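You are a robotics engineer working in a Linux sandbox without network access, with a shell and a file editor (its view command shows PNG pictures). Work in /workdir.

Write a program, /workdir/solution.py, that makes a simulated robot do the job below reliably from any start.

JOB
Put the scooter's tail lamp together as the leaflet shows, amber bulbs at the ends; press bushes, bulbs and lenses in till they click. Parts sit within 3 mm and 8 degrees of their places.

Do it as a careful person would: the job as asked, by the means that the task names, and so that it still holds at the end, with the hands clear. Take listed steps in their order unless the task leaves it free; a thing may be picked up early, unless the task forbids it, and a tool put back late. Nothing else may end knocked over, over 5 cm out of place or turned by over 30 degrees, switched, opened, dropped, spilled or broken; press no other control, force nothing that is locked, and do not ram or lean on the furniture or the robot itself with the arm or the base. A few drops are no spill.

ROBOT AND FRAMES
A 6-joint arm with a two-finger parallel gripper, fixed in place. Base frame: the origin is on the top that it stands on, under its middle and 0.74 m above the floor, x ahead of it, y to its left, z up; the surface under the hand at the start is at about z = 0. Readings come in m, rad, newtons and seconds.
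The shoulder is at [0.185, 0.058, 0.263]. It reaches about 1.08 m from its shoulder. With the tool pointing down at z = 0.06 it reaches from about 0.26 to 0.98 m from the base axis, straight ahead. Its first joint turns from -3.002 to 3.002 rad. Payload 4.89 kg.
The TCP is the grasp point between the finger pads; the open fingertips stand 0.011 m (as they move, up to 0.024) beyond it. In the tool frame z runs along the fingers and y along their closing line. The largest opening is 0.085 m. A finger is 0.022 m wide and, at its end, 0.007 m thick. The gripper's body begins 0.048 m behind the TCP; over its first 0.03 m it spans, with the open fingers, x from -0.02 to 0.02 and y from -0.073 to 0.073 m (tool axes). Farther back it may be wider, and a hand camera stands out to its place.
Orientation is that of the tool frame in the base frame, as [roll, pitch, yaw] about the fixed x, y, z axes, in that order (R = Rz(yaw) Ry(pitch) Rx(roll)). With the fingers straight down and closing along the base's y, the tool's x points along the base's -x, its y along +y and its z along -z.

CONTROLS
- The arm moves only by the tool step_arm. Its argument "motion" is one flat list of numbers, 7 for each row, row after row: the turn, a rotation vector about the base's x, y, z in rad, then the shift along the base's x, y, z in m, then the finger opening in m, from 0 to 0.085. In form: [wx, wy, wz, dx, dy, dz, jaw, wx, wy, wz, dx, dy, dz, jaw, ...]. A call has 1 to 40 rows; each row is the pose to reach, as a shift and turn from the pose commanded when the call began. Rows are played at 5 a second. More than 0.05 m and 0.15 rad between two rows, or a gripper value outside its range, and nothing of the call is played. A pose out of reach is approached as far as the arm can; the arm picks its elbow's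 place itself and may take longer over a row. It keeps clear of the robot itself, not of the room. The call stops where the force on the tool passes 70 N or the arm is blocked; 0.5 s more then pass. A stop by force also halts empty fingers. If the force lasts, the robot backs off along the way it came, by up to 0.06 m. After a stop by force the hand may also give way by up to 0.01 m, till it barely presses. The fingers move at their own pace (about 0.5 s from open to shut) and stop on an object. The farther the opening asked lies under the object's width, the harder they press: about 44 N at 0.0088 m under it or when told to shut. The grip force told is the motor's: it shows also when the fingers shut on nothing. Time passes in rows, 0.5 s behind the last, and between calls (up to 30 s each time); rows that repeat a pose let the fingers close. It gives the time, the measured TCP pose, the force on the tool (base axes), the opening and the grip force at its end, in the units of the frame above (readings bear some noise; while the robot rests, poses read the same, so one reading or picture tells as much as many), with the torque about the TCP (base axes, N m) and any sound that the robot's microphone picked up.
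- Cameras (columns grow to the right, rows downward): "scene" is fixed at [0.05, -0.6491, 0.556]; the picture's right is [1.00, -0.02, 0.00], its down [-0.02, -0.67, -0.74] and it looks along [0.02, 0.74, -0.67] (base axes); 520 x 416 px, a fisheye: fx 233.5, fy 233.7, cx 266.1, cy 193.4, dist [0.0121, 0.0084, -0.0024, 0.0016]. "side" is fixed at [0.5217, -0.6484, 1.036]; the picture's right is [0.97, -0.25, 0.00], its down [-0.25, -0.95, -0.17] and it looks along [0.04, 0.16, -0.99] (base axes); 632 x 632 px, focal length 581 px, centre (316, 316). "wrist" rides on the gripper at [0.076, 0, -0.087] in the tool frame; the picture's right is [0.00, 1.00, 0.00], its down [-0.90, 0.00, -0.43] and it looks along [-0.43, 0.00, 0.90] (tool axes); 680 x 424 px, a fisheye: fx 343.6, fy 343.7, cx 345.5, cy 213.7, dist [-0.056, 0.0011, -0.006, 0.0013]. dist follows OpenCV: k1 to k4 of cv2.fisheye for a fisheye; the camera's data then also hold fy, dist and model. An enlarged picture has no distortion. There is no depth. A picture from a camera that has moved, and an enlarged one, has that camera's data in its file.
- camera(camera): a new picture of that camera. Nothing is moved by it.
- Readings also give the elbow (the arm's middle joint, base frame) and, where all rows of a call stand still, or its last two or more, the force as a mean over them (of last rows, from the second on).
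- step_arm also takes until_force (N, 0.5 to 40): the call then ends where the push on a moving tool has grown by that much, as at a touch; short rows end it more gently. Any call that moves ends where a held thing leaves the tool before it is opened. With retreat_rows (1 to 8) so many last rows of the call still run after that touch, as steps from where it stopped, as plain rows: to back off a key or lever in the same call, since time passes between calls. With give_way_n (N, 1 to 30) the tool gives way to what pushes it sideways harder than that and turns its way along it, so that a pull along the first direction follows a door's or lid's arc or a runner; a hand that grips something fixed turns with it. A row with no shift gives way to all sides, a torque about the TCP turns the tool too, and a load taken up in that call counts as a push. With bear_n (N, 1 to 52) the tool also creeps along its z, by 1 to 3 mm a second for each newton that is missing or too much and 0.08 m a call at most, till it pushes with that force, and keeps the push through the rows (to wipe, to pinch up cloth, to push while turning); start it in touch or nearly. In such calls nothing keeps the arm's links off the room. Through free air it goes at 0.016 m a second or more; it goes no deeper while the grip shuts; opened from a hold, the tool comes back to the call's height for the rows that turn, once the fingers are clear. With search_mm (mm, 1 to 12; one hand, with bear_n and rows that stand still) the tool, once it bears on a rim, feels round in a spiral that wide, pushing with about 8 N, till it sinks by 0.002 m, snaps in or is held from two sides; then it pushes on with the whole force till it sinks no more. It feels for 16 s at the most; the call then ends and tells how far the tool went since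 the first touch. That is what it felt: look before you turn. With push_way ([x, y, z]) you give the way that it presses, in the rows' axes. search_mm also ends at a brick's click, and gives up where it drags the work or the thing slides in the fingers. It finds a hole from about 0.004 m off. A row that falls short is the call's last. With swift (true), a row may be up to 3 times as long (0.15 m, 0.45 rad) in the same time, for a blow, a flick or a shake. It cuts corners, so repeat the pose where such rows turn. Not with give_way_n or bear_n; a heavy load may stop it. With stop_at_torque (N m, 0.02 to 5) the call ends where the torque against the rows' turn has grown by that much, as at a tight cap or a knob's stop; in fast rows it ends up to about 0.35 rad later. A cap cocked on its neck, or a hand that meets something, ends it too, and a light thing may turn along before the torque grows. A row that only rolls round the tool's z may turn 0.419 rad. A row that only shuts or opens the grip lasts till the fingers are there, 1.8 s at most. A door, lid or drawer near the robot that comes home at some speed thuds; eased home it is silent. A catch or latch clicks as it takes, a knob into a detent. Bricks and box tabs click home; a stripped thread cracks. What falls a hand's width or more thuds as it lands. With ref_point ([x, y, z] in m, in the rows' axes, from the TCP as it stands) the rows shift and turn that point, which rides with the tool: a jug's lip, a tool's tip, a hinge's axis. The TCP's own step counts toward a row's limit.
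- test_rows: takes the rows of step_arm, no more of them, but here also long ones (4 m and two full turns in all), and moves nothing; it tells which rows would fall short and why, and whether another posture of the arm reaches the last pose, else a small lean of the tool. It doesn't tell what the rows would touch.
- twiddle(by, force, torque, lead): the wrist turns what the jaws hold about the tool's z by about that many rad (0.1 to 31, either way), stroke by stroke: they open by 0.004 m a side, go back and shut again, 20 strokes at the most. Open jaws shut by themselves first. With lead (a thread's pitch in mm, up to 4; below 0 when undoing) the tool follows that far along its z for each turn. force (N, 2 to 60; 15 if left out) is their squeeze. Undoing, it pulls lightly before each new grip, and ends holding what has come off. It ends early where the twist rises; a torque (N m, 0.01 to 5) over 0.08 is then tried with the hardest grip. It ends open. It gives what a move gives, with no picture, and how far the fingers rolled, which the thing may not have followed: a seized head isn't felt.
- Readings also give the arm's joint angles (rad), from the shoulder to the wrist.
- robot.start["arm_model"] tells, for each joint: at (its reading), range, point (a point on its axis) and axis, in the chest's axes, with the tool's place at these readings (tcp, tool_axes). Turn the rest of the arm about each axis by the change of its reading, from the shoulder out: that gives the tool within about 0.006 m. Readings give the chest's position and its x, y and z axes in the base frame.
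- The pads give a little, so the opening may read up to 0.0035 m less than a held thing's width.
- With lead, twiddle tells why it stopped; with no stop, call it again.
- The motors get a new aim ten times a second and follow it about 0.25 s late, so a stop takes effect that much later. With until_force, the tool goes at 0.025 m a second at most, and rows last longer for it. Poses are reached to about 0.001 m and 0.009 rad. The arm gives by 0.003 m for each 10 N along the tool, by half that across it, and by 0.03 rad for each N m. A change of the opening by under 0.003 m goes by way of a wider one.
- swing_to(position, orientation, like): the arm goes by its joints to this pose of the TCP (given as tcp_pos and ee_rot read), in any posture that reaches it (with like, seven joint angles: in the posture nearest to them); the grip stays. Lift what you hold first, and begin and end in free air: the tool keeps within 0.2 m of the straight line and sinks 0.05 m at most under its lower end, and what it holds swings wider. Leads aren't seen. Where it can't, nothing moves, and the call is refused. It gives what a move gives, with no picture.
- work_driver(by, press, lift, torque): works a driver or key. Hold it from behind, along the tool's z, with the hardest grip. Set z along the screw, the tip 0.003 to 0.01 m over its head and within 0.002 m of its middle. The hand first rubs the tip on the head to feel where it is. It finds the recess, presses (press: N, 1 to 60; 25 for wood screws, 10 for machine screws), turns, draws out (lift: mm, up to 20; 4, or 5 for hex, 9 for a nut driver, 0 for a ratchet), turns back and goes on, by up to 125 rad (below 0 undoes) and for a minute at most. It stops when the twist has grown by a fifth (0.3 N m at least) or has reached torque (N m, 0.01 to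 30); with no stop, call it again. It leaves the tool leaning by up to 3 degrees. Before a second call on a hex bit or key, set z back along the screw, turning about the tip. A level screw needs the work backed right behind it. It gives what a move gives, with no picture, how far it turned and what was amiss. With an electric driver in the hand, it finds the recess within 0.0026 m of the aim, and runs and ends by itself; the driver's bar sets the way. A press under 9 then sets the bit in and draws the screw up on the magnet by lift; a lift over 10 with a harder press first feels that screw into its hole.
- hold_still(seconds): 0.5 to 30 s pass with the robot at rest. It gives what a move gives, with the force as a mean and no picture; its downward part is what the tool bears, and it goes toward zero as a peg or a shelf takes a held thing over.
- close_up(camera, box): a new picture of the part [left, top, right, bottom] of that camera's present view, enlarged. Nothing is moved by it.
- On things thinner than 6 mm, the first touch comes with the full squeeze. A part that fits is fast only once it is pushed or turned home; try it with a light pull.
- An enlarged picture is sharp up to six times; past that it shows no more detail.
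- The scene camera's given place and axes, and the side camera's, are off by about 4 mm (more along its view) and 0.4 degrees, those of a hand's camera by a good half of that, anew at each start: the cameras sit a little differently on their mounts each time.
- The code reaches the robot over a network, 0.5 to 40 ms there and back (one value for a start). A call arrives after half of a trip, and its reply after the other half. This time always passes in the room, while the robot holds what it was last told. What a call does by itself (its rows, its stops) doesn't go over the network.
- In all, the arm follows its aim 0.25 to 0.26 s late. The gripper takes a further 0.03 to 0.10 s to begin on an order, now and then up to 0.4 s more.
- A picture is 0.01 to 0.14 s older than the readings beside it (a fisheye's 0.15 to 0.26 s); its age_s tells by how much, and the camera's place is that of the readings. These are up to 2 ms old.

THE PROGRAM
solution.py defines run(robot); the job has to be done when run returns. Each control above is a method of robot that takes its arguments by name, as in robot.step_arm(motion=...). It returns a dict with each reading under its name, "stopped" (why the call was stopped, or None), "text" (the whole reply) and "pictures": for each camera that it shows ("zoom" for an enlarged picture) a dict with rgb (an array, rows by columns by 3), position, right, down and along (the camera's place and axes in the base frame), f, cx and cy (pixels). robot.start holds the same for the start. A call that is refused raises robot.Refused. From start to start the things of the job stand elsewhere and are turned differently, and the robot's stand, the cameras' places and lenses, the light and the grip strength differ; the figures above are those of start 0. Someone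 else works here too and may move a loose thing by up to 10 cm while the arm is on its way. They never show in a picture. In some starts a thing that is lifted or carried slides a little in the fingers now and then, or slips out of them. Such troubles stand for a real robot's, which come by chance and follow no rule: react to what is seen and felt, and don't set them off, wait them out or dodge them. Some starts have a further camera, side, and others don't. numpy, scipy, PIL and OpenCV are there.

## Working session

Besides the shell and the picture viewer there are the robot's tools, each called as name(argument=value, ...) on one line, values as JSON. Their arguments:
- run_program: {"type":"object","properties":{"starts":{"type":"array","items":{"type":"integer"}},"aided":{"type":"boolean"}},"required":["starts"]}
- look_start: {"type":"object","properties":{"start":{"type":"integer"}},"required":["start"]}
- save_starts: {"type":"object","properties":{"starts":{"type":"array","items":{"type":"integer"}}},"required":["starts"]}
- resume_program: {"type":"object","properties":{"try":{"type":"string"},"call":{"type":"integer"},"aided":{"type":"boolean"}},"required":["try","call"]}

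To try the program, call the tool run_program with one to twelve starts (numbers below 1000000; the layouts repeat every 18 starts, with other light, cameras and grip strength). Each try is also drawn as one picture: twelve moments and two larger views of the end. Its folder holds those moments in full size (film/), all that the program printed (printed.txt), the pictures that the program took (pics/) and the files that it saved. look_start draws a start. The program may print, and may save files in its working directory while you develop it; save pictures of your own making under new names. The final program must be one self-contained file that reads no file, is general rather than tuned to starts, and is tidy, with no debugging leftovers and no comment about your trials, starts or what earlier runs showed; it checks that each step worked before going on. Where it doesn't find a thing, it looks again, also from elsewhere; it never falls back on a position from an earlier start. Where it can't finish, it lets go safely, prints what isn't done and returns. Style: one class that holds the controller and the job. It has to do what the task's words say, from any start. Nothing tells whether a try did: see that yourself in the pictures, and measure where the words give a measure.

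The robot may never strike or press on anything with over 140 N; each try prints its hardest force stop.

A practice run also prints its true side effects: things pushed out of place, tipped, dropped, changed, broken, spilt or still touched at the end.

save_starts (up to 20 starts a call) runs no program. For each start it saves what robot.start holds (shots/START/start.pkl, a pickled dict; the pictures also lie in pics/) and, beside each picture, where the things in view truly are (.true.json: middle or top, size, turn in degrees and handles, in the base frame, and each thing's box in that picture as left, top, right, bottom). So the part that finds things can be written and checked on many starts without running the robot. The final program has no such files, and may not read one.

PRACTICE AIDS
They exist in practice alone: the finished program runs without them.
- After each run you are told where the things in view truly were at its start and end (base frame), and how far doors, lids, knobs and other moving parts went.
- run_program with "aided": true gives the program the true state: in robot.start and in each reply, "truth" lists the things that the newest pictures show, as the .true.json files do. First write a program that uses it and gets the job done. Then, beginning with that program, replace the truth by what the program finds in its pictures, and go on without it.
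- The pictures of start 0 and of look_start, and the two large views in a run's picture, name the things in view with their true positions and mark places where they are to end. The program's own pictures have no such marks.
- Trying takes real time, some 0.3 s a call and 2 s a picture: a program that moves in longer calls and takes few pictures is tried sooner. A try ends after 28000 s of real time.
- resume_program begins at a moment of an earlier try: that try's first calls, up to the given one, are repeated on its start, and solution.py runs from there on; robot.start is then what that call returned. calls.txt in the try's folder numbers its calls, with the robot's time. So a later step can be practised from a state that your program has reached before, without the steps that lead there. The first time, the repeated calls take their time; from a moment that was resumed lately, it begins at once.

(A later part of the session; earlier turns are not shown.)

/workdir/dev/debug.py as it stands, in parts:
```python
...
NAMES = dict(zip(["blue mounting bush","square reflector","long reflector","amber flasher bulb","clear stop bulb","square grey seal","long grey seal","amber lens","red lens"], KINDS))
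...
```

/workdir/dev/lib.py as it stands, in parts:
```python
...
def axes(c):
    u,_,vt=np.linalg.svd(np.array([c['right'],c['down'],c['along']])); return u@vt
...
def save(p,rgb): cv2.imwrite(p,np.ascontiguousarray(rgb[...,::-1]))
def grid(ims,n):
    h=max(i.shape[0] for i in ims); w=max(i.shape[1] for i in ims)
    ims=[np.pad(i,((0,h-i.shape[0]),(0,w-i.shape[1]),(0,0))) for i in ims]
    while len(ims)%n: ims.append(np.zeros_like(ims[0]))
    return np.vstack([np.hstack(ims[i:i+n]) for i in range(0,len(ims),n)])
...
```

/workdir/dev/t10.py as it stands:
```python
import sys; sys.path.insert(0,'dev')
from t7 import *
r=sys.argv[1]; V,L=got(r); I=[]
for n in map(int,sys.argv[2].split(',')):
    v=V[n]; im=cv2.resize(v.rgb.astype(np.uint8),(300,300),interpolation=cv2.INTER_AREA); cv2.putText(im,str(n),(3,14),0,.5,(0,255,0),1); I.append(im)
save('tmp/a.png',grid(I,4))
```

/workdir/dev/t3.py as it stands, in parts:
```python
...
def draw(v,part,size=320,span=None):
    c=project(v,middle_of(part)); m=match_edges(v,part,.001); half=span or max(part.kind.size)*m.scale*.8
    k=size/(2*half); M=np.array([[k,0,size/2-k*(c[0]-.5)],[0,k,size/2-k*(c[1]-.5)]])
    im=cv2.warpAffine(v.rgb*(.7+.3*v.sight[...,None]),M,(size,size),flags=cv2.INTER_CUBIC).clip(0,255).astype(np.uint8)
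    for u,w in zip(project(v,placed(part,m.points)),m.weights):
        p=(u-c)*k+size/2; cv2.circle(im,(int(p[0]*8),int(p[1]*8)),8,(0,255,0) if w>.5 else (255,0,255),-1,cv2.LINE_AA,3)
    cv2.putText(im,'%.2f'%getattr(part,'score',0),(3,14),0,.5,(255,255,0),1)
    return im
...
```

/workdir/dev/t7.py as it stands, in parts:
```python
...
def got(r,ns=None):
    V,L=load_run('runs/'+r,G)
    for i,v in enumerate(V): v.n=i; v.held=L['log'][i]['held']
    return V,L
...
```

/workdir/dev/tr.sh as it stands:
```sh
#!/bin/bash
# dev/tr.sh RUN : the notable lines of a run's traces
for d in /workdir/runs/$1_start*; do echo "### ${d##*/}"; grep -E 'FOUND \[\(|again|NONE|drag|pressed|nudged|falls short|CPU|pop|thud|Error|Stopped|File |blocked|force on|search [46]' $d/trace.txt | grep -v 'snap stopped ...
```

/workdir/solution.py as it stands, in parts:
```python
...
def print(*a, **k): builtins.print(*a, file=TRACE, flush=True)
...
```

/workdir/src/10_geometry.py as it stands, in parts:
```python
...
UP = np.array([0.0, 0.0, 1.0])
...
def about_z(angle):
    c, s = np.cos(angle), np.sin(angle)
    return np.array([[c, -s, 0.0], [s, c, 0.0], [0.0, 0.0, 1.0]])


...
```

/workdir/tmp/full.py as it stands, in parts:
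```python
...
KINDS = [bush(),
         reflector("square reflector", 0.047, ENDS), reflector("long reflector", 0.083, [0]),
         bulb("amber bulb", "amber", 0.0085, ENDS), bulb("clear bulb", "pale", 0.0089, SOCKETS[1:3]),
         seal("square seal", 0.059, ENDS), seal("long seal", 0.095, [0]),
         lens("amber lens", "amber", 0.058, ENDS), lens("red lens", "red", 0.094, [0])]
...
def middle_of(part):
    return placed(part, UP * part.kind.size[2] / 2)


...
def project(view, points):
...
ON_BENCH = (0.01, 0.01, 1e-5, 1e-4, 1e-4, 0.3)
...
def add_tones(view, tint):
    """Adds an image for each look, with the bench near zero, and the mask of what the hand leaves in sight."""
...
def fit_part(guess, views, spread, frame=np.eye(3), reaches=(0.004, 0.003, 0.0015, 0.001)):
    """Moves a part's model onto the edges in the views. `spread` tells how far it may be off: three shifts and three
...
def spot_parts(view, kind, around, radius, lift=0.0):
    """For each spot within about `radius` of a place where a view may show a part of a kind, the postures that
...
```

```bash
cd /workdir; dev/tr.sh 021; grep -h -B3 -A3 "set down" runs/021_start17/trace.txt | cut -c1-150 | head -60
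```

```text
### 021_start10
   falls short [-0.17 -0.32  0.2   0.52 -0.44  0.  ] 0.13 0
   falls short [-0.17 -0.32  0.2   0.52 -0.44  0.  ] 0.2 0.1
   falls short [-0.17 -0.32  0.2   0.52 -0.44  0.  ] 0.34 0
   falls short [-0.17 -0.32  0.2   0.52 -0.44  0.  ] 0.34 0.1
   falls short [-0.17 -0.32  0.2   0.52 -0.44  0.  ] 0.34 0.25
  nudged [-3.7  0.4 -0. ] [ -2.4   0.3 -23. ] [0.6, 0.7, 2.7]
  nudged [-0.1 -1.8 -0. ] [  1.   -1.7 -18.8] [0.7, 0.0, 2.6]
CPU 58 s, 485 moves, 129 pictures
### 021_start12
FOUND [('amber bulb', 0.55), ('amber bulb', 0.61), ('red lens', 0.66)] 17
  drag [0.291 0.136 0.066 0.    0.5   0.   ] [-0.016 -0.058  0.   ]
   examined NONE [99, 100]
  drag [0.288 0.087 0.066 0.524 0.25  0.   ] [-0.03  -0.052  0.   ]
  drag [0.27  0.052 0.064 0.785 0.    0.   ] [-0.028 -0.028  0.   ]
CPU 56 s, 407 moves, 110 pictures
### 021_start17
   falls short [ 0.22 -0.3   0.2   2.62 -0.44  0.  ] 0.2 0.1
   falls short [ 0.22 -0.3   0.2   2.62 -0.44  0.  ] 0.34 0.1
   falls short [ 0.22 -0.3   0.2   2.62 -0.44  0.  ] 0.34 0.25
FOUND [('clear bulb', 0.5)] 17
  nudged [-3.7  0.4 -0. ] [ -3.7  -0.3 -21.3] [-1.4, 0.6, 2.8]
CPU 61 s, 467 moves, 143 pictures
### 021_start2
FOUND [('amber bulb', 0.79), ('amber bulb', 0.53)] 16
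   examined NONE [53, 54]
  drag [ 0.247 -0.178  0.066  0.     0.25   0.   ] [-0.06  0.    0.  ]
CPU 58 s, 426 moves, 128 pictures
### 021_start4
FOUND [('clear bulb', 0.58)] 16
   examined NONE [35, 36]
square reflector: it is no longer where it was; trying again
   examined NONE [41, 42]
   examined NONE [66, 67]
  drag [ 0.258 -0.116  0.065  0.785  0.25   0.   ] [-0.042 -0.042  0.   ]
CPU 59 s, 372 moves, 117 pictures
### 021_start8
FOUND [('amber bulb', 0.61)] 16
   examined NONE [36, 37]
   examined NONE [43, 44]
CPU 58 s, 429 moves, 126 pictures
   pregrasp [47] [ 282.4 -108.9    9. ] z [-0. -0.  1.] [0.88] moved [ 0.4 -0.6 -0. ] err [-0.2  0.2 -0. ] tilt 0
  grip [0.2 0.1 0.4] 0.0179 14.0 held [ 2.2  0.  25.7]
   inhand 48 | 0.81 [-0.4  0.   0. ] [-0. -0.  0.] | 0.92 [-2.   0.   2.3] [-0.  -3.8  0. ] err [-0.6  0.6 -0. ] tilt 0
  set down at [-0.108 -0.154  0.032  5.76   0.497 -0.   ]
  touched [-0.4  1.1  0.4] [-0.2, 0.1, 0.7]
   examined [49, 50] [ -99.9 -157.9    9. ] z [-0. -0.  1.] [0.96 0.97]  err [-0.6 -0.1 -0. ] tilt 0
  grasp [-0.1   -0.158  0.034  5.76   0.     0.   ] 0.03 0.0097 0.0
--
   pregrasp [55] [ 83.9 107.9   8.7] z [-0. -0. -1.] [0.87] moved [ 0.3 -0.6  0. ] err [-0.5 -0.5 -0.3] tilt 180
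  grip [ 1.  -0.2 -0.1] 0.0178 14.2 held [-0.  -0.5 19.7]
   inhand 56 | 0.81 [-1.1 -0.   0. ] [ 0. -0. -0.] | 0.93 [-2.1 -0.1  1.8] [ 0.  -4.4 -0. ] err [-0.7  0.  -0.9] tilt 180
  set down at [-0.133 -0.099  0.024 -0.    -0.925  0.   ]
  touched [ 0.  -0.5 -0.9] [0.1, 0.3, 0.2]
   examined [57, 58] [-140.2  -96.5    8.6] z [-0.85  0.21  0.47] [0.85 0.88]  err [-0.7 -0.4  0.6] tilt 61
  grasp [-0.148 -0.095  0.032  6.038  0.2    0.   ] 0.03 0.0058 1.32
   pregrasp [59] [-139.9  -96.6    8.6] z [-0.85  0.21  0.47] [0.99] moved [ 0.3 -0.1 -0. ] err [-0.4 -0.4  0.6] tilt 61
  grip [-0.3 -0.7 -0.4] 0.0173 14.2 held [-3.3  0.8 24.2]
   inhand 60 | 0.86 [-0.9  0.1 -0. ] [0. 0. 0.] | 0.86 [-0.7  0.1 -0.1] [0.  0.9 0. ] err [-0.7 -0.2 -0.6] tilt 62
  set down at [-0.123 -0.099  0.028  0.    -0.875  0.   ]
  touched [ 1.5 -0.   2.1] [-0.3, -0.3, 0.6]
   examined [61, 62] [-139.2  -99.     9. ] z [-0. -0.  1.] [0.98 0.98]  err [-1.1 -0.  -0. ] tilt 0
  grasp [-0.139 -0.099  0.034  0.     0.     0.   ] 0.03 0.0097 0.0
--
   pregrasp [67] [-196.1 -229.7   12.1] z [0. 0. 1.] [0.98] moved [-0.  -0.1  0. ] err [-0.4 -0.   0.1] tilt 0
  grip [ 0.7  0.1 -0.2] 0.0473 12.0 held [-1.7  0.7 28.3]
   inhand 68 | 0.75 [0.2 0.1 0. ] [0. 0. 0.] | 0.82 [-0.4  0.3  0.7] [ 0.  -0.6  0. ] err [-0.3 -0.1  0.2] tilt 0
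  set down at [-0.179 -0.175  0.04   1.571 -0.19   0.   ]
  touched [-0.2  0.3  0.6] [-0.7, -0.1, -0.1]
   examined [69, 70] [-179.3 -178.8   12.1] z [-0.  0.  1.] [0.99 0.99]  err [-0.8 -0.   0.1] tilt 0
  grasp [-0.179 -0.179  0.041  1.573  0.     0.   ] 0.06 0.0191 0.0
--
   pregrasp [125] [190.3 -25.8  13.8] z [0.   0.01 1.  ] [0.8] moved [ 0.6 -0.3 -0. ] err [ 0.1  0.4 -0.2] tilt 0
  grip [-0.4 -0.2  0.2] 0.0582 20.9 held [ 0.1  0.3 16.3]
   inhand 126 | 0.84 [-0.1  0.1  0. ] [-0.  0.  0.] | 0.93 [-0.   0.2 -0.2] [-0.1  1.3  0.1] err [-0.5 -0.4 -0.6] tilt 0
  set down at [-0.162 -0.099  0.03   0.     0.203 -0.   ]
  touched [-0.7  0.3  0.3] [-0.1, 0.1, -0.1]
   examined [127, 128] [-160.3  -98.9   13.7] z [ 0.01 -0.    1.  ] [0.96 0.93]  err [-1.   0.  -0.3] tilt 0
  grasp [-0.16  -0.099  0.03   0.002  0.     0.   ] 0.071 0.0102 0.0
--
   pregrasp [133] [  43.7 -225.6   13.6] z [-0. -0.  1.] [0.89] moved [ 0.4 -0.1 -0. ] err [-0.3 -0.4 -0.4] tilt 0
  grip [ 0.4 -0.2 -0.1] 0.0582 20.7 held [ 0.7 -0.3 15.9]
   inhand 134 | 0.80 [-0.6 -0.2  0. ] [-0.  0. -0.] | 0.95 [-0.5 -0.2 -0.1] [ 0.   1.6 -0.1] err [-0.6  0.6  0.5] tilt 0
  set down at [-0.121 -0.176  0.029  5.235  0.224  0.001]
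  touched [ 0.6 -0.1  1.1] [0.0, 0.8, -0.2]
   examined [135, 136] [-119.7 -178.9   13.8] z [-0.   -0.01  1.  ] [0.96 0.9 ]  err [-0.5  0.  -0.2] tilt 0
  grasp [-0.12  -0.179  0.03   5.237  0.     0.   ] 0.071 0.0103 0.05
```

run_program(starts=[9,13,14,15,5,1], aided=true)

```text
start 9: the program ran to its end; ended at 835 s after 728 calls; force stops 0; side effects: none; picture: runs/022_start9/film.png
truly, at the start (base frame, m): square reflector middle [0.511, 0.08, 0.012], turned 42.0 degrees; square grey seal middle [0.57, 0.35, 0.011], turned -23.0 degrees; long reflector middle [0.616, 0.13, 0.012], turned -168.0 degrees; long grey seal middle [0.804, 0.361, 0.011], turned 0.0 degrees; square reflector middle [0.588, 0.25, 0.012], turned 102.0 degrees; square grey seal middle [0.705, 0.376, 0.011], turned -8.0 degrees; amber lens middle [0.942, 0.061, 0.014], turned 17.0 degrees; amber flasher bulb middle [0.769, 0.058, 0.017], turned -22.0 degrees; red lens middle [1.065, 0.248, 0.014], turned 163.0 degrees; clear stop bulb middle [0.949, 0.146, 0.017], turned 65.0 degrees; clear stop bulb middle [0.727, 0.035, 0.017], turned 46.0 degrees; amber lens middle [1.07, 0.132, 0.014], turned 87.0 degrees; amber flasher bulb middle [0.816, 0.06, 0.017], turned 99.0 degrees; blue mounting bush middle [1.002, 0.161, 0.009], turned -160.0 degrees; blue mounting bush middle [1.058, 0.028, 0.009], turned -175.0 degrees; red pole washer middle [0.429, 0.173, 0.019], turned 0.0 degrees
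truly, at the end (base frame, m): square reflector middle [0.901, 0.248, 0.032], turned 90.0 degrees; square grey seal middle [0.9, 0.248, 0.035], turned 0.0 degrees; long reflector middle [0.82, 0.248, 0.032], turned -180.0 degrees; long grey seal middle [0.819, 0.248, 0.036], turned 0.0 degrees; square reflector middle [0.739, 0.248, 0.032], turned 0.0 degrees; square grey seal middle [0.739, 0.248, 0.035], turned 0.0 degrees; amber lens middle [0.739, 0.248, 0.051], turned 0.0 degrees; amber flasher bulb middle [0.901, 0.248, 0.04], turned -7.0 degrees; red lens middle [0.82, 0.248, 0.051], turned 180.0 degrees; clear stop bulb middle [0.8, 0.248, 0.04], turned -26.0 degrees; clear stop bulb middle [0.84, 0.248, 0.04], turned 76.0 degrees; amber lens middle [0.901, 0.248, 0.051], turned 90.0 degrees; amber flasher bulb middle [0.739, 0.248, 0.04], turned 114.0 degrees; blue mounting bush middle [0.758, 0.295, 0.024], turned 142.0 degrees; blue mounting bush middle [0.882, 0.295, 0.024], turned 140.0 degrees; bulb holder block middle [0.82, 0.148, 0.009], turned 0.0 degrees

start 13: the program ran to its end; ended at 688 s after 762 calls; force stops 0; side effects: none; picture: runs/022_start13/film.png
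truly, at the start (base frame, m): square reflector middle [0.377, -0.076, 0.012], turned -150.0 degrees; square grey seal middle [0.53, 0.002, 0.011], turned -46.0 degrees; long reflector middle [0.427, -0.181, 0.012], turned 8.0 degrees; long grey seal middle [0.681, -0.156, 0.011], turned -43.0 degrees; square reflector middle [0.288, -0.121, 0.012], turned -148.0 degrees; square grey seal middle [0.58, -0.074, 0.011], turned -57.0 degrees; amber lens middle [0.604, -0.49, 0.014], turned 101.0 degrees; amber flasher bulb middle [0.526, -0.316, 0.023], turned -45.0 degrees; red lens middle [0.779, -0.451, 0.014], turned -31.0 degrees; clear stop bulb middle [0.612, -0.331, 0.017], turned -150.0 degrees; clear stop bulb middle [0.434, -0.303, 0.017], turned -99.0 degrees; amber lens middle [0.516, -0.428, 0.014], turned 74.0 degrees; amber flasher bulb middle [0.541, -0.267, 0.017], turned -36.0 degrees; blue mounting bush middle [0.631, -0.641, 0.009], turned -98.0 degrees; blue mounting bush middle [0.717, -0.5, 0.009], turned 26.0 degrees; seal rest middle [0.58, -0.074, 0.005], turned -57.0 degrees
truly, at the end (base frame, m): square reflector middle [0.557, -0.205, 0.032], turned -44.0 degrees; square grey seal middle [0.671, -0.32, 0.035], turned -45.0 degrees; long reflector middle [0.614, -0.263, 0.032], turned -45.0 degrees; long grey seal middle [0.614, -0.263, 0.036], turned -45.0 degrees; square reflector middle [0.671, -0.32, 0.032], turned -45.0 degrees; square grey seal middle [0.556, -0.206, 0.035], turned -45.0 degrees; amber lens middle [0.671, -0.32, 0.051], turned 135.0 degrees; amber flasher bulb middle [0.671, -0.32, 0.04], turned -30.0 degrees; red lens middle [0.614, -0.263, 0.051], turned -45.0 degrees; clear stop bulb middle [0.628, -0.277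, 0.04], turned 120.0 degrees; clear stop bulb middle [0.6, -0.249, 0.04], turned -84.0 degrees; amber lens middle [0.557, -0.206, 0.051], turned 45.0 degrees; amber flasher bulb middle [0.557, -0.206, 0.04], turned 54.0 degrees; blue mounting bush middle [0.603, -0.186, 0.024], turned -161.0 degrees; blue mounting bush middle [0.691, -0.273, 0.024], turned 72.0 degrees; bulb holder block middle [0.543, -0.334, 0.009], turned -45.0 degrees

start 14: the program ran to its end; ended at 679 s after 591 calls; force stops 0; side effects: none; picture: runs/022_start14/film.png
truly, at the start (base frame, m): square reflector middle [0.468, -0.417, 0.012], turned -35.0 degrees; square grey seal middle [0.477, -0.1, 0.011], turned -51.0 degrees; long reflector middle [0.414, -0.271, 0.012], turned 58.0 degrees; long grey seal middle [0.687, -0.222, 0.011], turned -45.0 degrees; square reflector middle [0.382, -0.169, 0.012], turned -147.0 degrees; square grey seal middle [0.558, -0.149, 0.011], turned -53.0 degrees; amber lens middle [0.746, -0.566, 0.014], turned -73.0 degrees; amber flasher bulb middle [0.545, -0.489, 0.017], turned -99.0 degrees; red lens middle [0.835, -0.504, 0.014], turned 174.0 degrees; clear stop bulb middle [0.686, -0.604, 0.017], turned -71.0 degrees; clear stop bulb middle [0.49, -0.351, 0.023], turned -45.0 degrees; amber lens middle [0.623, -0.656, 0.014], turned -45.0 degrees; amber flasher bulb middle [0.635, -0.428, 0.017], turned 125.0 degrees; blue mounting bush middle [0.561, -0.358, 0.009], turned 174.0 degrees; blue mounting bush middle [0.74, -0.302, 0.009], turned 84.0 degrees; bulb holder block middle [0.543, -0.404, 0.009], turned -45.0 degrees
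truly, at the end (base frame, m): square reflector middle [0.556, -0.276, 0.032], turned 135.0 degrees; square grey seal middle [0.671, -0.391, 0.035], turned -45.0 degrees; long reflector middle [0.614, -0.333, 0.032], turned 135.0 degrees; long grey seal middle [0.614, -0.333, 0.035], turned -45.0 degrees; square grey seal middle [0.557, -0.276, 0.035], turned -46.0 degrees; amber lens middle [0.557, -0.276, 0.051], turned 45.0 degrees; amber flasher bulb middle [0.671, -0.391, 0.04], turned -83.0 degrees; red lens middle [0.614, -0.334, 0.051], turned 135.0 degrees; clear stop bulb middle [0.628, -0.348, 0.04], turned -146.0 degrees; clear stop bulb middle [0.6, -0.319, 0.04], turned -31.0 degrees; amber lens middle [0.671, -0.391, 0.051], turned -135.0 degrees; amber flasher bulb middle [0.557, -0.276, 0.04], turned 48.0 degrees; blue mounting bush middle [0.603, -0.256, 0.024], turned -7.0 degrees; blue mounting bush middle [0.691, -0.344, 0.024], turned 71.0 degrees; bulb holder block middle [0.543, -0.404, 0.009], turned -45.0 degrees; seal rest middle [0.687, -0.222, 0.005], turned -45.0 degrees

start 15: the program ran to its end; ended at 650 s after 597 calls; force stops 0; side effects: none; picture: runs/022_start15/film.png
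truly, at the start (base frame, m): square reflector middle [0.394, -0.167, 0.012], turned -88.0 degrees; square grey seal middle [0.554, -0.113, 0.011], turned -48.0 degrees; long reflector middle [0.48, -0.252, 0.012], turned -93.0 degrees; long grey seal middle [0.7, -0.242, 0.011], turned -45.0 degrees; square reflector middle [0.353, -0.386, 0.012], turned -50.0 degrees; square grey seal middle [0.619, -0.169, 0.011], turned -46.0 degrees; amber lens middle [0.777, -0.343, 0.014], turned -97.0 degrees; amber flasher bulb middle [0.555, -0.361, 0.017], turned 17.0 degrees; red lens middle [0.825, -0.503, 0.014], turned -78.0 degrees; clear stop bulb middle [0.647, -0.538, 0.017], turned 135.0 degrees; clear stop bulb middle [0.471, -0.481, 0.017], turned 43.0 degrees; amber lens middle [0.735, -0.666, 0.014], turned -4.0 degrees; amber flasher bulb middle [0.673, -0.593, 0.017], turned 81.0 degrees; blue mounting bush middle [0.617, -0.413, 0.009], turned -172.0 degrees; blue mounting bush middle [0.602, -0.59, 0.009], turned 60.0 degrees; seal rest middle [0.554, -0.113, 0.005], turned -48.0 degrees
truly, at the end (base frame, m): square reflector middle [0.706, -0.427, 0.032], turned -45.0 degrees; square grey seal middle [0.706, -0.426, 0.036], turned -45.0 degrees; long reflector middle [0.649, -0.369, 0.032], turned -45.0 degrees; long grey seal middle [0.649, -0.369, 0.035], turned -45.0 degrees; square reflector middle [0.591, -0.312, 0.032], turned -135.0 degrees; square grey seal middle [0.592, -0.311, 0.035], turned -45.0 degrees; amber lens middle [0.592, -0.312, 0.051], turned -44.0 degrees; amber flasher bulb middle [0.592, -0.312, 0.04], turned 92.0 degrees; red lens middle [0.649, -0.369, 0.051], turned -45.0 degrees; clear stop bulb middle [0.635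, -0.355, 0.04], turned 165.0 degrees; clear stop bulb middle [0.663, -0.383, 0.04], turned 59.0 degrees; amber lens middle [0.706, -0.426, 0.051], turned -135.0 degrees; amber flasher bulb middle [0.706, -0.426, 0.04], turned 20.0 degrees; blue mounting bush middle [0.639, -0.292, 0.024], turned 9.0 degrees; blue mounting bush middle [0.726, -0.38, 0.024], turned 107.0 degrees; bulb holder block middle [0.578, -0.44, 0.009], turned -45.0 degrees

start 5: the program ran to its end; ended at 889 s after 850 calls; force stops 0; side effects: none; picture: runs/022_start5/film.png
truly, at the start (base frame, m): square reflector middle [0.509, -0.384, 0.012], turned 32.0 degrees; square grey seal middle [0.623, -0.106, 0.011], turned -28.0 degrees; long reflector middle [0.576, -0.256, 0.012], turned 35.0 degrees; long grey seal middle [0.825, -0.246, 0.011], turned -45.0 degrees; square reflector middle [0.418, -0.421, 0.012], turned -112.0 degrees; square grey seal middle [0.697, -0.15, 0.011], turned -47.0 degrees; amber lens middle [0.589, -0.485, 0.014], turned -131.0 degrees; amber flasher bulb middle [0.67, -0.384, 0.023], turned -59.0 degrees; red lens middle [0.878, -0.479, 0.014], turned -129.0 degrees; clear stop bulb middle [0.654, -0.536, 0.017], turned -71.0 degrees; clear stop bulb middle [0.596, -0.321, 0.017], turned -11.0 degrees; amber lens middle [0.846, -0.667, 0.014], turned 108.0 degrees; amber flasher bulb middle [0.696, -0.426, 0.023], turned -59.0 degrees; blue mounting bush middle [0.855, -0.427, 0.009], turned 44.0 degrees; blue mounting bush middle [0.929, -0.331, 0.009], turned 18.0 degrees; red pole washer middle [0.426, -0.11, 0.019], turned -45.0 degrees
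truly, at the end (base frame, m): square reflector middle [0.698, -0.277, 0.032], turned 45.0 degrees; square grey seal middle [0.813, -0.391, 0.036], turned -45.0 degrees; long reflector middle [0.755, -0.334, 0.032], turned 135.0 degrees; long grey seal middle [0.756, -0.334, 0.036], turned -45.0 degrees; square reflector middle [0.813, -0.391, 0.032], turned -45.0 degrees; square grey seal middle [0.698, -0.276, 0.036], turned -44.0 degrees; amber lens middle [0.698, -0.276, 0.051], turned -135.0 degrees; amber flasher bulb middle [0.698, -0.276, 0.04], turned -44.0 degrees; red lens middle [0.878, -0.479, 0.014], turned -129.0 degrees; clear stop bulb middle [0.741, -0.32, 0.04], turned -87.0 degrees; clear stop bulb middle [0.769, -0.348, 0.04], turned 5.0 degrees; amber lens middle [0.846, -0.667, 0.014], turned 108.0 degrees; amber flasher bulb middle [0.812, -0.391, 0.04], turned -44.0 degrees; blue mounting bush middle [0.832, -0.344, 0.024], turned -15.0 degrees; blue mounting bush middle [0.745, -0.257, 0.024], turned 33.0 degrees; seal rest middle [0.825, -0.246, 0.005], turned -45.0 degrees

start 1: the program ran to its end; ended at 688 s after 616 calls; force stops 0; side effects: none; picture: runs/022_start1/film.png
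truly, at the start (base frame, m): square reflector middle [0.287, -0.229, 0.012], turned -104.0 degrees; square grey seal middle [0.526, -0.081, 0.011], turned -73.0 degrees; long reflector middle [0.456, -0.192, 0.012], turned 137.0 degrees; long grey seal middle [0.708, -0.246, 0.011], turned -50.0 degrees; square reflector middle [0.431, -0.273, 0.012], turned 120.0 degrees; square grey seal middle [0.608, -0.171, 0.011], turned -45.0 degrees; amber lens middle [0.635, -0.632, 0.014], turned -48.0 degrees; amber flasher bulb middle [0.537, -0.458, 0.017], turned 155.0 degrees; red lens middle [0.806, -0.517, 0.014], turned -49.0 degrees; clear stop bulb middle [0.691, -0.534, 0.017], turned 61.0 degrees; clear stop bulb middle [0.449, -0.389, 0.017], turned 162.0 degrees; amber lens middle [0.757, -0.599, 0.014], turned -16.0 degrees; amber flasher bulb middle [0.658, -0.573, 0.017], turned -76.0 degrees; blue mounting bush middle [0.864, -0.486, 0.009], turned -35.0 degrees; blue mounting bush middle [0.596, -0.526, 0.009], turned 79.0 degrees; bulb holder block middle [0.579, -0.44, 0.009], turned -45.0 degrees
truly, at the end (base frame, m): square reflector middle [0.707, -0.426, 0.032], turned -45.0 degrees; square grey seal middle [0.707, -0.426, 0.036], turned -45.0 degrees; long reflector middle [0.65, -0.369, 0.032], turned 135.0 degrees; long grey seal middle [0.649, -0.368, 0.036], turned -45.0 degrees; square reflector middle [0.592, -0.312, 0.032], turned -135.0 degrees; square grey seal middle [0.593, -0.312, 0.036], turned -45.0 degrees; amber lens middle [0.707, -0.426, 0.051], turned -135.0 degrees; amber flasher bulb middle [0.592, -0.312, 0.04], turned 170.0 degrees; red lens middle [0.649, -0.369, 0.051], turned -45.0 degrees; clear stop bulb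 middle [0.635, -0.355, 0.04], turned 106.0 degrees; clear stop bulb middle [0.663, -0.383, 0.04], turned 177.0 degrees; amber lens middle [0.592, -0.312, 0.051], turned -135.0 degrees; amber flasher bulb middle [0.707, -0.426, 0.04], turned -33.0 degrees; blue mounting bush middle [0.726, -0.379, 0.024], turned -75.0 degrees; blue mounting bush middle [0.639, -0.292, 0.024], turned 18.0 degrees; bulb holder block middle [0.579, -0.44, 0.009], turned -45.0 degrees
```

```bash
cd /workdir; dev/tr.sh 022; tail -40 runs/022_start5/trace.txt | cut -c1-160; grep -A9 "== square refl" runs/022_start14/trace.txt | cut -c1-160
```

```text
### 022_start1
FOUND [('amber bulb', 0.55), ('amber bulb', 0.5), ('clear bulb', 0.51)] 19
CPU 54 s, 392 moves, 107 pictures
### 022_start13
   falls short [-0.34 -0.13  0.1   6.02  0.    0.  ] 0.13 0
   falls short [-0.34 -0.13  0.1   6.02  0.    0.  ] 0.2 0.1
   falls short [-0.34 -0.13  0.1   6.02  0.    0.  ] 0.34 0
   falls short [-0.34 -0.13  0.1   6.02  0.    0.  ] 0.34 0.1
   falls short [-0.34 -0.13  0.1   6.02  0.    0.  ] 0.34 0.25
   falls short [-0.34 -0.12  0.1   5.5   0.    0.  ] 0.13 0
   falls short [-0.34 -0.12  0.1   5.5   0.    0.  ] 0.2 0.1
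   falls short [-0.34 -0.12  0.1   5.5   0.    0.  ] 0.34 0
   falls short [-0.34 -0.12  0.1   5.5   0.    0.  ] 0.34 0.1
   falls short [-0.34 -0.12  0.1   5.5   0.    0.  ] 0.34 0.25
   falls short [-0.34 -0.13  0.1   0.26  0.    0.  ] 0.13 0
   falls short [-0.34 -0.13  0.1   0.26  0.    0.  ] 0.2 0.1
   falls short [-0.34 -0.13  0.1   0.26  0.    0.  ] 0.34 0
   falls short [-0.34 -0.13  0.1   0.26  0.    0.  ] 0.34 0.1
### 022_start14
FOUND [('amber bulb', 0.55)] 16
   examined NONE [35, 36]
  drag [ 0.227 -0.222  0.066  6.021  0.25   0.   ] [-0.02  0.    0.  ]
  drag [ 0.211 -0.222  0.065  6.021  0.25   0.   ] [0.   0.02 0.  ]
  drag [0.273 0.03  0.066 0.785 0.25  0.   ] [-0.058 -0.016  0.   ]
CPU 54 s, 361 moves, 108 pictures
### 022_start15
  nudged [-3.9  0.4 -0. ] [ -4.2  -0.5 -21.4] [1.1, -0.7, 2.1]
   examined NONE [101, 102]
CPU 52 s, 371 moves, 108 pictures
### 022_start5
FOUND [('amber bulb', 0.56), ('red lens', 0.79), ('amber bulb', 0.73)] 17
  drag [ 0.081 -0.     0.082  5.498  0.     0.   ] [-0.005  0.019  0.   ]
   examined NONE [151, 152]
   examined NONE [154, 155]
   examined NONE [167, 168]
   examined NONE [169, 170]
   examined NONE [171, 172]
Stopped: no amber lens was found. Not in place: amber lens, red lens
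CPU 81 s, 490 moves, 188 pictures
### 022_start9
FOUND [('amber bulb', 0.55), ('clear bulb', 0.52)] 17
   falls short [ 0.22 -0.2   0.09  2.36 -0.45  0.  ] 0.2 0.1
   falls short [ 0.22 -0.2   0.09  2.36 -0.45  0.  ] 0.34 0.1
   falls short [ 0.22 -0.2   0.09  2.36 -0.45  0.  ] 0.34 0.25
  nudged [-7.3  0.8 -0. ] [ -7.5   0.6 -23.6] [-0.6, -0.5, 3.5]
  drag [ 0.234 -0.003  0.066  0.262  0.5    0.   ] [-0.052 -0.03   0.   ]
CPU 56 s, 461 moves, 125 pictures
  grasp [-0.254  0.07   0.026  0.301  0.     0.   ] 0.072 0.0062 0.03
   pregrasp [133] [-254.2   69.6   10.7] z [0. 0. 1.] [0.98] moved [ 0.2 -0.   0. ] err [-0.6 -0.2 -1. ] tilt 0
  grip [ 0.3  0.2 -0.9] 0.059 9.3 held [ 0.2 -0.1 13.9]
   inhand 134 | 0.61 [ 0.1 -0.  -0. ] [ 0. -0.  0.] | 0.76 [ 0.2 -0.1 -0.9] [-0.1 -1.1  0. ] err [-1.   0.3 -1.4] tilt 2
  lowered to [ 0.6 -0.4  5.9] [-0.4, 0.1, 0.6]
  search 2 from [ 0.6 -0.4  5.9] to [-0.4  1.1  4. ] 6 [-0.6, 1.0, 0.9] 0.0597 stopped in row 8: it sank and 
   seat [135, 136] [81.5 -0.2 36.2] z [ 0. -0.  1.] [0.95 0.71] moved [ 0.5 -0.2  0.7] err [-0.3 -0.3 -0.5] tilt 0
== long seal 0 669.7
   (call 636)
   examined [137, 138] [-11.5 111.6  11. ] z [0. 0. 1.] [0.99 0.98]  err [-0.1 -0.3 -0.8] tilt 0
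  grasp [-0.012  0.112  0.026 -0.001  0.     0.   ] 0.072 0.005 0.4
   pregrasp [139] [-11.5 111.8  11. ] z [0. 0. 1.] [0.96] moved [ 0.   0.2 -0. ] err [-0.1 -0.1 -0.8] tilt 0
  grip [ 0.2 -0.4 -0.4] 0.0593 9.5 held [ 0.1  0.4 14.5]
   inhand 140 | 0.82 [-0.2 -0.2 -0. ] [ 0.  0. -0.] | 0.81 [ 2.2 -0.3  0.1] [ 0.   0.6 -0. ] err [-0.7  0.1 -0.5] tilt 1
  lowered to [0.7 0.4 4.1] [-0.2, 0.0, -0.4]
   seat [141, 142] [-0.   0.3 36.5] z [0.01 0.   1.  ] [0.94 0.95] moved [-0.   0.3  1. ] err [-1.2 -0.5 -0.2] tilt 0
== amber lens -0.081 704.0
   (call 673)
   examined [143, 144] [ -12.  -223.7   13.7] z [-0.01  0.    1.  ] [0.89 0.74]  err [-0.2  0.3 -1. ] tilt 0
  grasp [-0.012 -0.221  0.03   4.775  0.2    0.   ] 0.071 0.0082 0.53
   pregrasp [145] [ -11.4 -224.5   13.7] z [-0.01  0.    1.  ] [0.89] moved [ 0.6 -0.8 -0. ] err [ 0.4 -0.5 -1. ] tilt 0
  grip [0.2 1.  0. ] 0.0582 24.3 held [-0.4 -0.2 16.2]
   inhand 146 | 0.84 [-1.1  0.   0. ] [ 0.  0. -0.] | 0.95 [-1.   0.1 -0.5] [ 0.1  2.  -0.1] err [-0.2  1.1 -0.5] tilt 0
  set down at [-0.119 -0.174  0.029  4.712  0.204  0.   ]
  touched [ 0.5 -0.7  0.4] [0.3, -0.1, 0.8]
   examined [147, 148] [-118.9 -179.2   13.8] z [ 0.01 -0.    1.  ] [0.97 0.88]  err [-0.6 -0.6 -1. ] tilt 0
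  grasp [-0.119 -0.179  0.03   0.005  0.     0.   ] 0.071 0.0103 0.05
   pregrasp [149] [-118.7 -179.1   13.8] z [ 0.01 -0.    1.  ] [0.9] moved [ 0.2  0.1 -0. ] err [-0.4 -0.4 -1. ] tilt 0
  grip [ 0.  -0.4  0.7] 0.0581 24.6 held [ 0.   0.4 16.8]
   inhand 150 | 0.74 [ 0.1 -0.2  0. ] [ 0.  0. -0.] | 0.81 [-0.  -0.3 -0. ] [ 0.1  1.5 -0.1] err [-0.6 -0.1 -0.9] tilt 1
  search 2 from [0.4 0.1 6.1] to [-0.4  0.7  0.3] 7 [0.2, 0.0, 0.3] 0.0581 stopped in row 8: it sank and 
== amber lens 0.081 763.0
   (call 728)
   examined NONE [151, 152]
   examined NONE [154, 155]
   examined NONE [167, 168]
   examined NONE [169, 170]
   examined NONE [171, 172]
Stopped: no amber lens was found. Not in place: amber lens, red lens
CPU 81 s, 490 moves, 188 pictures
== square reflector -0.081 160.6
   (call 125)
   examined NONE [35, 36]
   examined [38, 39] [-104.5 -154.8   12.3] z [-0.   -0.01  1.  ] [0.94 0.89]  err [ 0.2 -0.9 -0.5] tilt 0
  grasp [-0.105 -0.155  0.041  3.378  0.     0.   ] 0.06 0.0193 0.05
   pregrasp [40] [-105.  -154.3   12.3] z [-0.   -0.01  1.  ] [0.99] moved [-0.5  0.5 -0. ] err [-0.3 -0.4 -0.5] tilt 0
  grip [ 0.1 -0.3  0.5] 0.0469 15.9 held [ 0.1 -0.6 29.2]
   inhand 41 | 0.69 [-0. -0. -0.] [ 0. -0. -0.] | 0.84 [-2.2 -0.   2.5] [ 0.1 -2.7 -0. ] err [-0.4  0.5 -0.3] tilt 0
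  lowered to [-0.7  0.3 12.2] [-0.3, 0.6, 0.2]
  search 2 from [-0.7  0.3 12.2] to [ 1.4  0.9 -1.4] 2 [-1.3, -0.4, 0.9] 0.0469 stopped in row 8: it sank and 
--
== square reflector 0.081 210.9
   (call 171)
   examined [44, 45] [-280.9  -45.4   12.1] z [ 0. -0.  1.] [0.94 0.98]  err [-0.2 -0.2 -0.6] tilt 0
  grasp [-0.281 -0.045  0.041  6.066  0.     0.   ] 0.06 0.0191 0.01
   pregrasp [46] [-280.5  -45.3   12.1] z [ 0. -0.  1.] [0.95] moved [0.4 0.1 0. ] err [ 0.2 -0.1 -0.6] tilt 0
  grip [ 0.  -0.2  0.2] 0.0472 16.7 held [ 0.   0.  28.9]
   inhand 47 | 0.87 [-0.4 -0.1 -0. ] [ 0. -0. -0.] | 0.93 [-0.6 -0.3  0.1] [ 0.  -0.5 -0.1] err [-0.9 -0.  -0.8] tilt 0
  lowered to [ 0.1 -0.4  1.4] [0.0, 0.7, -0.4]
   seat [48, 49] [80.9 -0.9 32.3] z [0.01 0.   1.  ] [0.98 0.98] moved [-0.1 -0.9  0.3] err [-0.1 -0.6 -0.5] tilt 0
== long reflector 0 244.0
```

```bash
cd /workdir; grep -n -B8 -A14 "drag" runs/022_start5/trace.txt | cut -c1-170; python3 dev/t10.py 022_start5 151,152,154,155; python3 - <<'E'
import sys; sys.path.insert(0,'dev')
from t7 import *
V,L=got('022_start5')
for n in (151,152,154,155):
  v=V[n]; print(n,v.position.round(3),v.axes[2].round(2),[(t['name'],t['p'].round(3)) for t in v.truth if 'lens' in t['name']])
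E
```

```text
60-  grasp [-0.139 -0.178  0.041  5.235  0.     0.   ] 0.06 0.0191 0.05
61-   pregrasp [89] [-139.  -178.7   12.1] z [ 0. -0.  1.] [0.94] moved [ 0.3 -0.3  0. ] err [-0.2 -0.9 -0.6] tilt 0
62-  grip [-0.2 -0.  -0.5] 0.047 14.4 held [ 0.1  0.2 28.2]
63-   inhand 90 | 0.93 [ 0.5 -0.1 -0. ] [ 0. -0. -0.] | 0.94 [ 0.3 -0.1  0.2] [ 0.  -0.3 -0. ] err [ 0.4 -0.7 -0.8] tilt 0
64-  lowered to [0.6 0.  2.2] [-0.4, -0.1, 0.6]
65-   seat [91, 92] [80.9 -0.2 33.1] z [-0.    0.01  1.  ] [0.65 0.79] moved [-0.1 -0.2  1.1] err [-0.9 -0.4  0.4] tilt 0
66-   examined [93, 94] [81.6 -1.2 31.9] z [-0.  0.  1.] [0.97 0.96]  err [-0.2 -1.3 -0.9] tilt 0
67-   examined [95, 96] [81.2 -0.4 33.4] z [ 0.01 -0.    1.  ] [0.9  0.92]  err [-0.5 -0.5  0.6] tilt 0
68:  drag [ 0.081 -0.     0.082  5.498  0.     0.   ] [-0.005  0.019  0.   ]
69-   seat [97, 98] [81.2 -1.1 32.2] z [0.   0.01 1.  ] [0.91 0.82] moved [ 0.2 -1.1  0.2] err [-0.6 -1.2 -0.6] tilt 0
70-== long reflector 0 407.8
71-   (call 385)
72-   examined [99, 100] [-182.5  -70.5   12.2] z [ 0.01 -0.    1.  ] [0.95 0.92]  err [-0.7 -0.5 -0.6] tilt 0
73-  grasp [-0.182 -0.071  0.041  4.535  0.     0.   ] 0.06 0.0167 0.1
74-   pregrasp [101] [-182.3  -71.1   12.2] z [ 0.01 -0.    1.  ] [0.96] moved [ 0.3 -0.6  0. ] err [-0.5 -1.1 -0.6] tilt 0
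75-  grip [-0.4  0.3  0.3] 0.0471 14.4 held [-0.1  0.3 29. ]
76-   inhand 102 | 0.87 [ 0.5 -0.2 -0. ] [-0. -0.  0.] | 0.92 [ 0.8 -0.3 -0.6] [-0.   0.4 -0. ] err [-0.  -0.2 -0.4] tilt 0
77-  lowered to [0.5 0.1 7.3] [-0.1, 0.9, -0.2]
78-  search 2 from [0.5 0.1 7.3] to [0.5 0.5 1.3] 2 [0.2, -0.2, 1.1] 0.0471 stopped in row 8: it sank and 
79-   seat [103, 104] [ 0.1 -0.1 33.2] z [ 0.01 -0.    1.  ] [0.87 0.87] moved [ 0.1 -0.1  1.2] err [-0.4 -0.1  0.5] tilt 0
80-== amber bulb -0.081 446.2
81-   (call 419)
82-   examined [105, 106] [-25.8 -95.   24.2] z [ 0. -0.  1.] [0.84 0.75]  err [-0.8  0.3  0.4] tilt 0
151 [ 0.16 -0.17  0.15] [ 0.72  0.   -0.7 ] [('amber lens', array([-0.08,  0.  ,  0.05])), ('red lens', array([ 0.19, -0.02,  0.01])), ('amber lens', array([ 0.3 , -0.17,  0.01]))]
152 [ 0.16 -0.09  0.12] [ 0.73 -0.42 -0.54] [('amber lens', array([-0.08,  0.  ,  0.05])), ('red lens', array([ 0.19, -0.02,  0.01])), ('amber lens', array([ 0.3 , -0.17,  0.01]))]
154 [ 0.16 -0.17  0.15] [ 0.72  0.   -0.7 ] [('amber lens', array([-0.08,  0.  ,  0.05])), ('red lens', array([ 0.19, -0.02,  0.01])), ('amber lens', array([ 0.3 , -0.17,  0.01]))]
155 [ 0.16 -0.09  0.12] [ 0.73 -0.42 -0.54] [('amber lens', array([-0.08,  0.  ,  0.05])), ('red lens', array([ 0.19, -0.02,  0.01])), ('amber lens', array([ 0.3 , -0.17,  0.01]))]
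```

View /workdir/tmp/a.png

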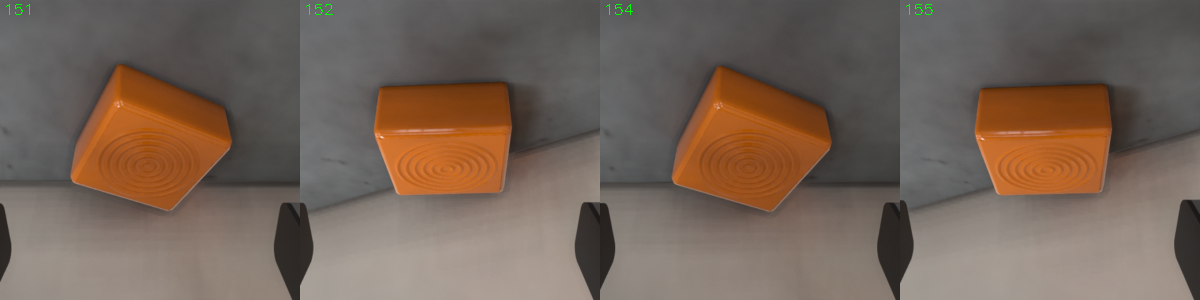

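```bash
cd /workdir; time python3 dev/t11.py bush,bulb,seal,lens,reflector 021_start{10,12,17,2,4,8} 022_start{9,13,14,15,5,1}; grep -h "   seat" runs/02[012]*/trace.txt | sed 's/.*\] \[\([0-9. ]*\)\] moved.*/\1/' | awk '{m=$1<$2?$1:$2; print m, $0}' | sort -n | head -12; python3 dev/t10.py 022_start5 91,92,97,98
```

```text
021_start10 (None, '29', '30') blue bush [-0.65 -0.15  8.22] 180.0 0 [0.72 0.86]
021_start10 (None, '33', '34') blue bush [-0.6  -1.21  0.35] 61.0 61 [0.71 0.54]
021_start12 ('NONE ', '99', '100') red lens NONE 0
021_start17 (None, '57', '58') blue bush [-0.73 -0.37  0.56] 62.0 61 [0.85 0.88]
021_start17 (None, '91', '92') amber bulb [-0.42  0.05 -1.82] 0.0 0 [0.8 0.8]
021_start2 ('NONE ', '53', '54') square reflector NONE 0
021_start4 ('NONE ', '35', '36') square reflector NONE 0
021_start4 ('NONE ', '66', '67') amber bulb NONE 0
021_start8 ('NONE ', '36', '37') blue bush NONE 0
021_start8 ('NONE ', '43', '44') square reflector NONE 0
022_start15 ('NONE ', '101', '102') red lens NONE 0
022_start5 (None, '65', '66') blue bush [-0.41 -0.24 -0.69] 90.0 90 [0.72 0.77]
022_start5 (None, '69', '70') blue bush [-0.05 -0.67 -0.72] 90.0 90 [0.77 0.84]
022_start5 ('NONE ', '151', '152') amber lens NONE 0
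238 pairs
0.65 0.65 0.79
0.7 0.7 0.7
0.7 0.85 0.7 
0.71 0.95 0.71
0.75 0.98 0.75
0.77 0.77 0.82
0.77 0.89 0.77
0.78 0.9  0.78
0.82 0.91 0.82
0.84 0.98 0.84
0.85 0.95 0.85
0.85 0.95 0.85
real	0m56.112s
user	0m50.600s
sys	0m3.468s
```

View /workdir/tmp/a.png

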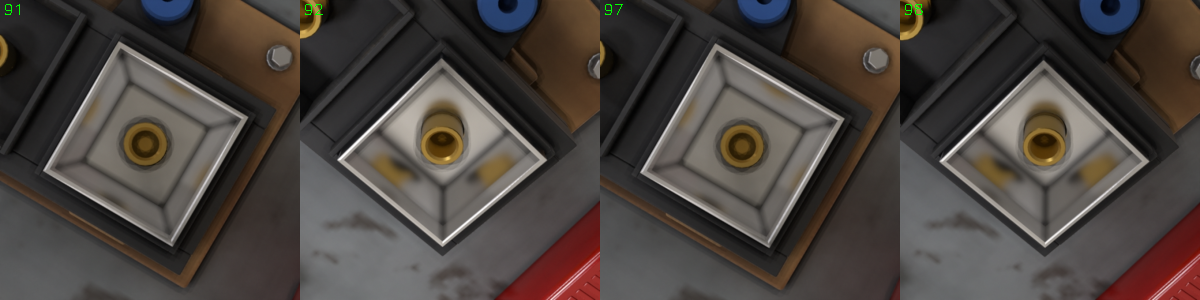

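```bash
cd /workdir; cat > dev/t13.py <<'E'
import sys,re; sys.path.insert(0,'dev')
from t7 import *
I=[]
for r,ns,ki in [('021_start10',(29,30),0),('021_start12',(99,100),8),('021_start2',(53,54),1),('021_start4',(35,36),1),('021_start4',(66,67),3),('021_start8',(36,37),0),('021_start8',(43,44),1),('022_start15',(101,102),8),('022_start5',(151,152),7),('020_start12',(117,118),8),('022_start5',(91,92),1)]:
    V,L=got(r); kind=KINDS[ki]; views=[add_tones(V[i],L['tint']) for i in ns]
    ts=[t for t in views[0].truth if NAMES.get(t['name']) is kind]
    t=min(ts,key=lambda t:np.linalg.norm(project(views[0],t['p'])-views[0].rgb.shape[0]/2))
    t2=min([t for t in views[1].truth if NAMES.get(t['name']) is kind],key=lambda u:np.linalg.norm(u['p']-t['p']))
    g=Record(kind=kind,position=t['p']-UP*kind.size[2]/2,axes=about_z(t['a']))
    both=fit_part(g,views,(0.005,0.005,0.005,.02,.02,0.2)); each=[fit_part(g,[v],ON_BENCH) for v in views]
    print(r,ns,kind.name,'moved',(t2['p']-t['p'])*1e3,'both',np.round(both.scores,2),(middle_of(both)-t['p'])*1e3,'each',[(round(e.score,2),((middle_of(e)-t['p'])*1e3)[:2].round(1).tolist()) for e in each], 'pitch',[np.degrees(np.arccos(-v.axes[2,2])).round() for v in views], 'spots',[len(spot_parts(v,kind,t['p'],.025)) for v in views])
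    I+=[draw(v,both,200) for v in views]
save('tmp/a.png',grid(I,6))
E
python3 dev/t13.py
```

```text
021_start10 (29, 30) blue bush moved [0. 0. 0.] both [0.65 0.95] [-0.69 -0.17  0.86] each [(0.94, [-0.4, 0.3]), (0.99, [-0.5, -0.7])] pitch [np.float64(11.0), np.float64(26.0)] spots [1, 1]
021_start12 (99, 100) red lens moved [0. 0. 0.] both [0.66 0.75] [ 0.15 -0.12  0.39] each [(0.87, [-0.3, 0.2]), (0.92, [0.9, -0.3])] pitch [np.float64(0.0), np.float64(34.0)] spots [1, 1]
021_start2 (53, 54) square reflector moved [0. 0. 0.] both [0.98 0.58] [-0.65  0.46 -0.26] each [(0.99, [-0.7, 0.4]), (1.0, [-0.7, 1.4])] pitch [np.float64(0.0), np.float64(25.0)] spots [1, 1]
021_start4 (35, 36) square reflector moved [0. 0. 0.] both [0.89 0.7 ] [ 0.41 -0.11  0.03] each [(0.99, [0.7, -0.2]), (0.99, [-0.1, 0.2])] pitch [np.float64(0.0), np.float64(25.0)] spots [1, 1]
021_start4 (66, 67) amber bulb moved [0. 0. 0.] both [0.96 0.28] [ 0.26  1.12 -0.96] each [(0.98, [0.3, 1.2]), (0.89, [-0.3, 0.1])] pitch [np.float64(0.0), np.float64(26.0)] spots [1, 1]
021_start8 (36, 37) blue bush moved [0. 0. 0.] both [0.87 0.5 ] [ 0.02 -0.7   0.06] each [(0.99, [0.1, -0.4]), (0.99, [-0.1, -1.4])] pitch [np.float64(0.0), np.float64(26.0)] spots [1, 1]
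021_start8 (43, 44) square reflector moved [0. 0. 0.] both [0.99 0.56] [ 0.39 -0.49 -0.36] each [(0.99, [0.5, -0.5]), (0.95, [-0.5, -0.1])] pitch [np.float64(1.0), np.float64(25.0)] spots [1, 1]
022_start15 (101, 102) red lens moved [0. 0. 0.] both [0.89 0.62] [-0.63  0.89 -1.06] each [(0.92, [-0.5, 0.8]), (0.56, [1.0, 0.3])] pitch [np.float64(0.0), np.float64(26.0)] spots [1, 0]
022_start5 (151, 152) amber lens moved [0. 0. 0.] both [0.79 0.87] [-0.35 -0.93 -0.91] each [(0.62, [-0.8, -0.7]), (0.66, [-0.8, -0.5])] pitch [np.float64(46.0), np.float64(57.0)] spots [0, 1]
020_start12 (117, 118) red lens moved [0. 0. 0.] both [0.81 0.67] [-0.13  0.38 -1.75] each [(0.77, [-0.1, 0.0]), (0.62, [-0.5, 1.0])] pitch [np.float64(0.0), np.float64(34.0)] spots [1, 1]
022_start5 (91, 92) square reflector moved [0. 0. 0.] both [0.95 0.44] [ 0.14 -0.33  0.26] each [(0.99, [0.2, -0.2]), (0.96, [-1.0, -0.7])] pitch [np.float64(0.0), np.float64(26.0)] spots [1, 1]
```

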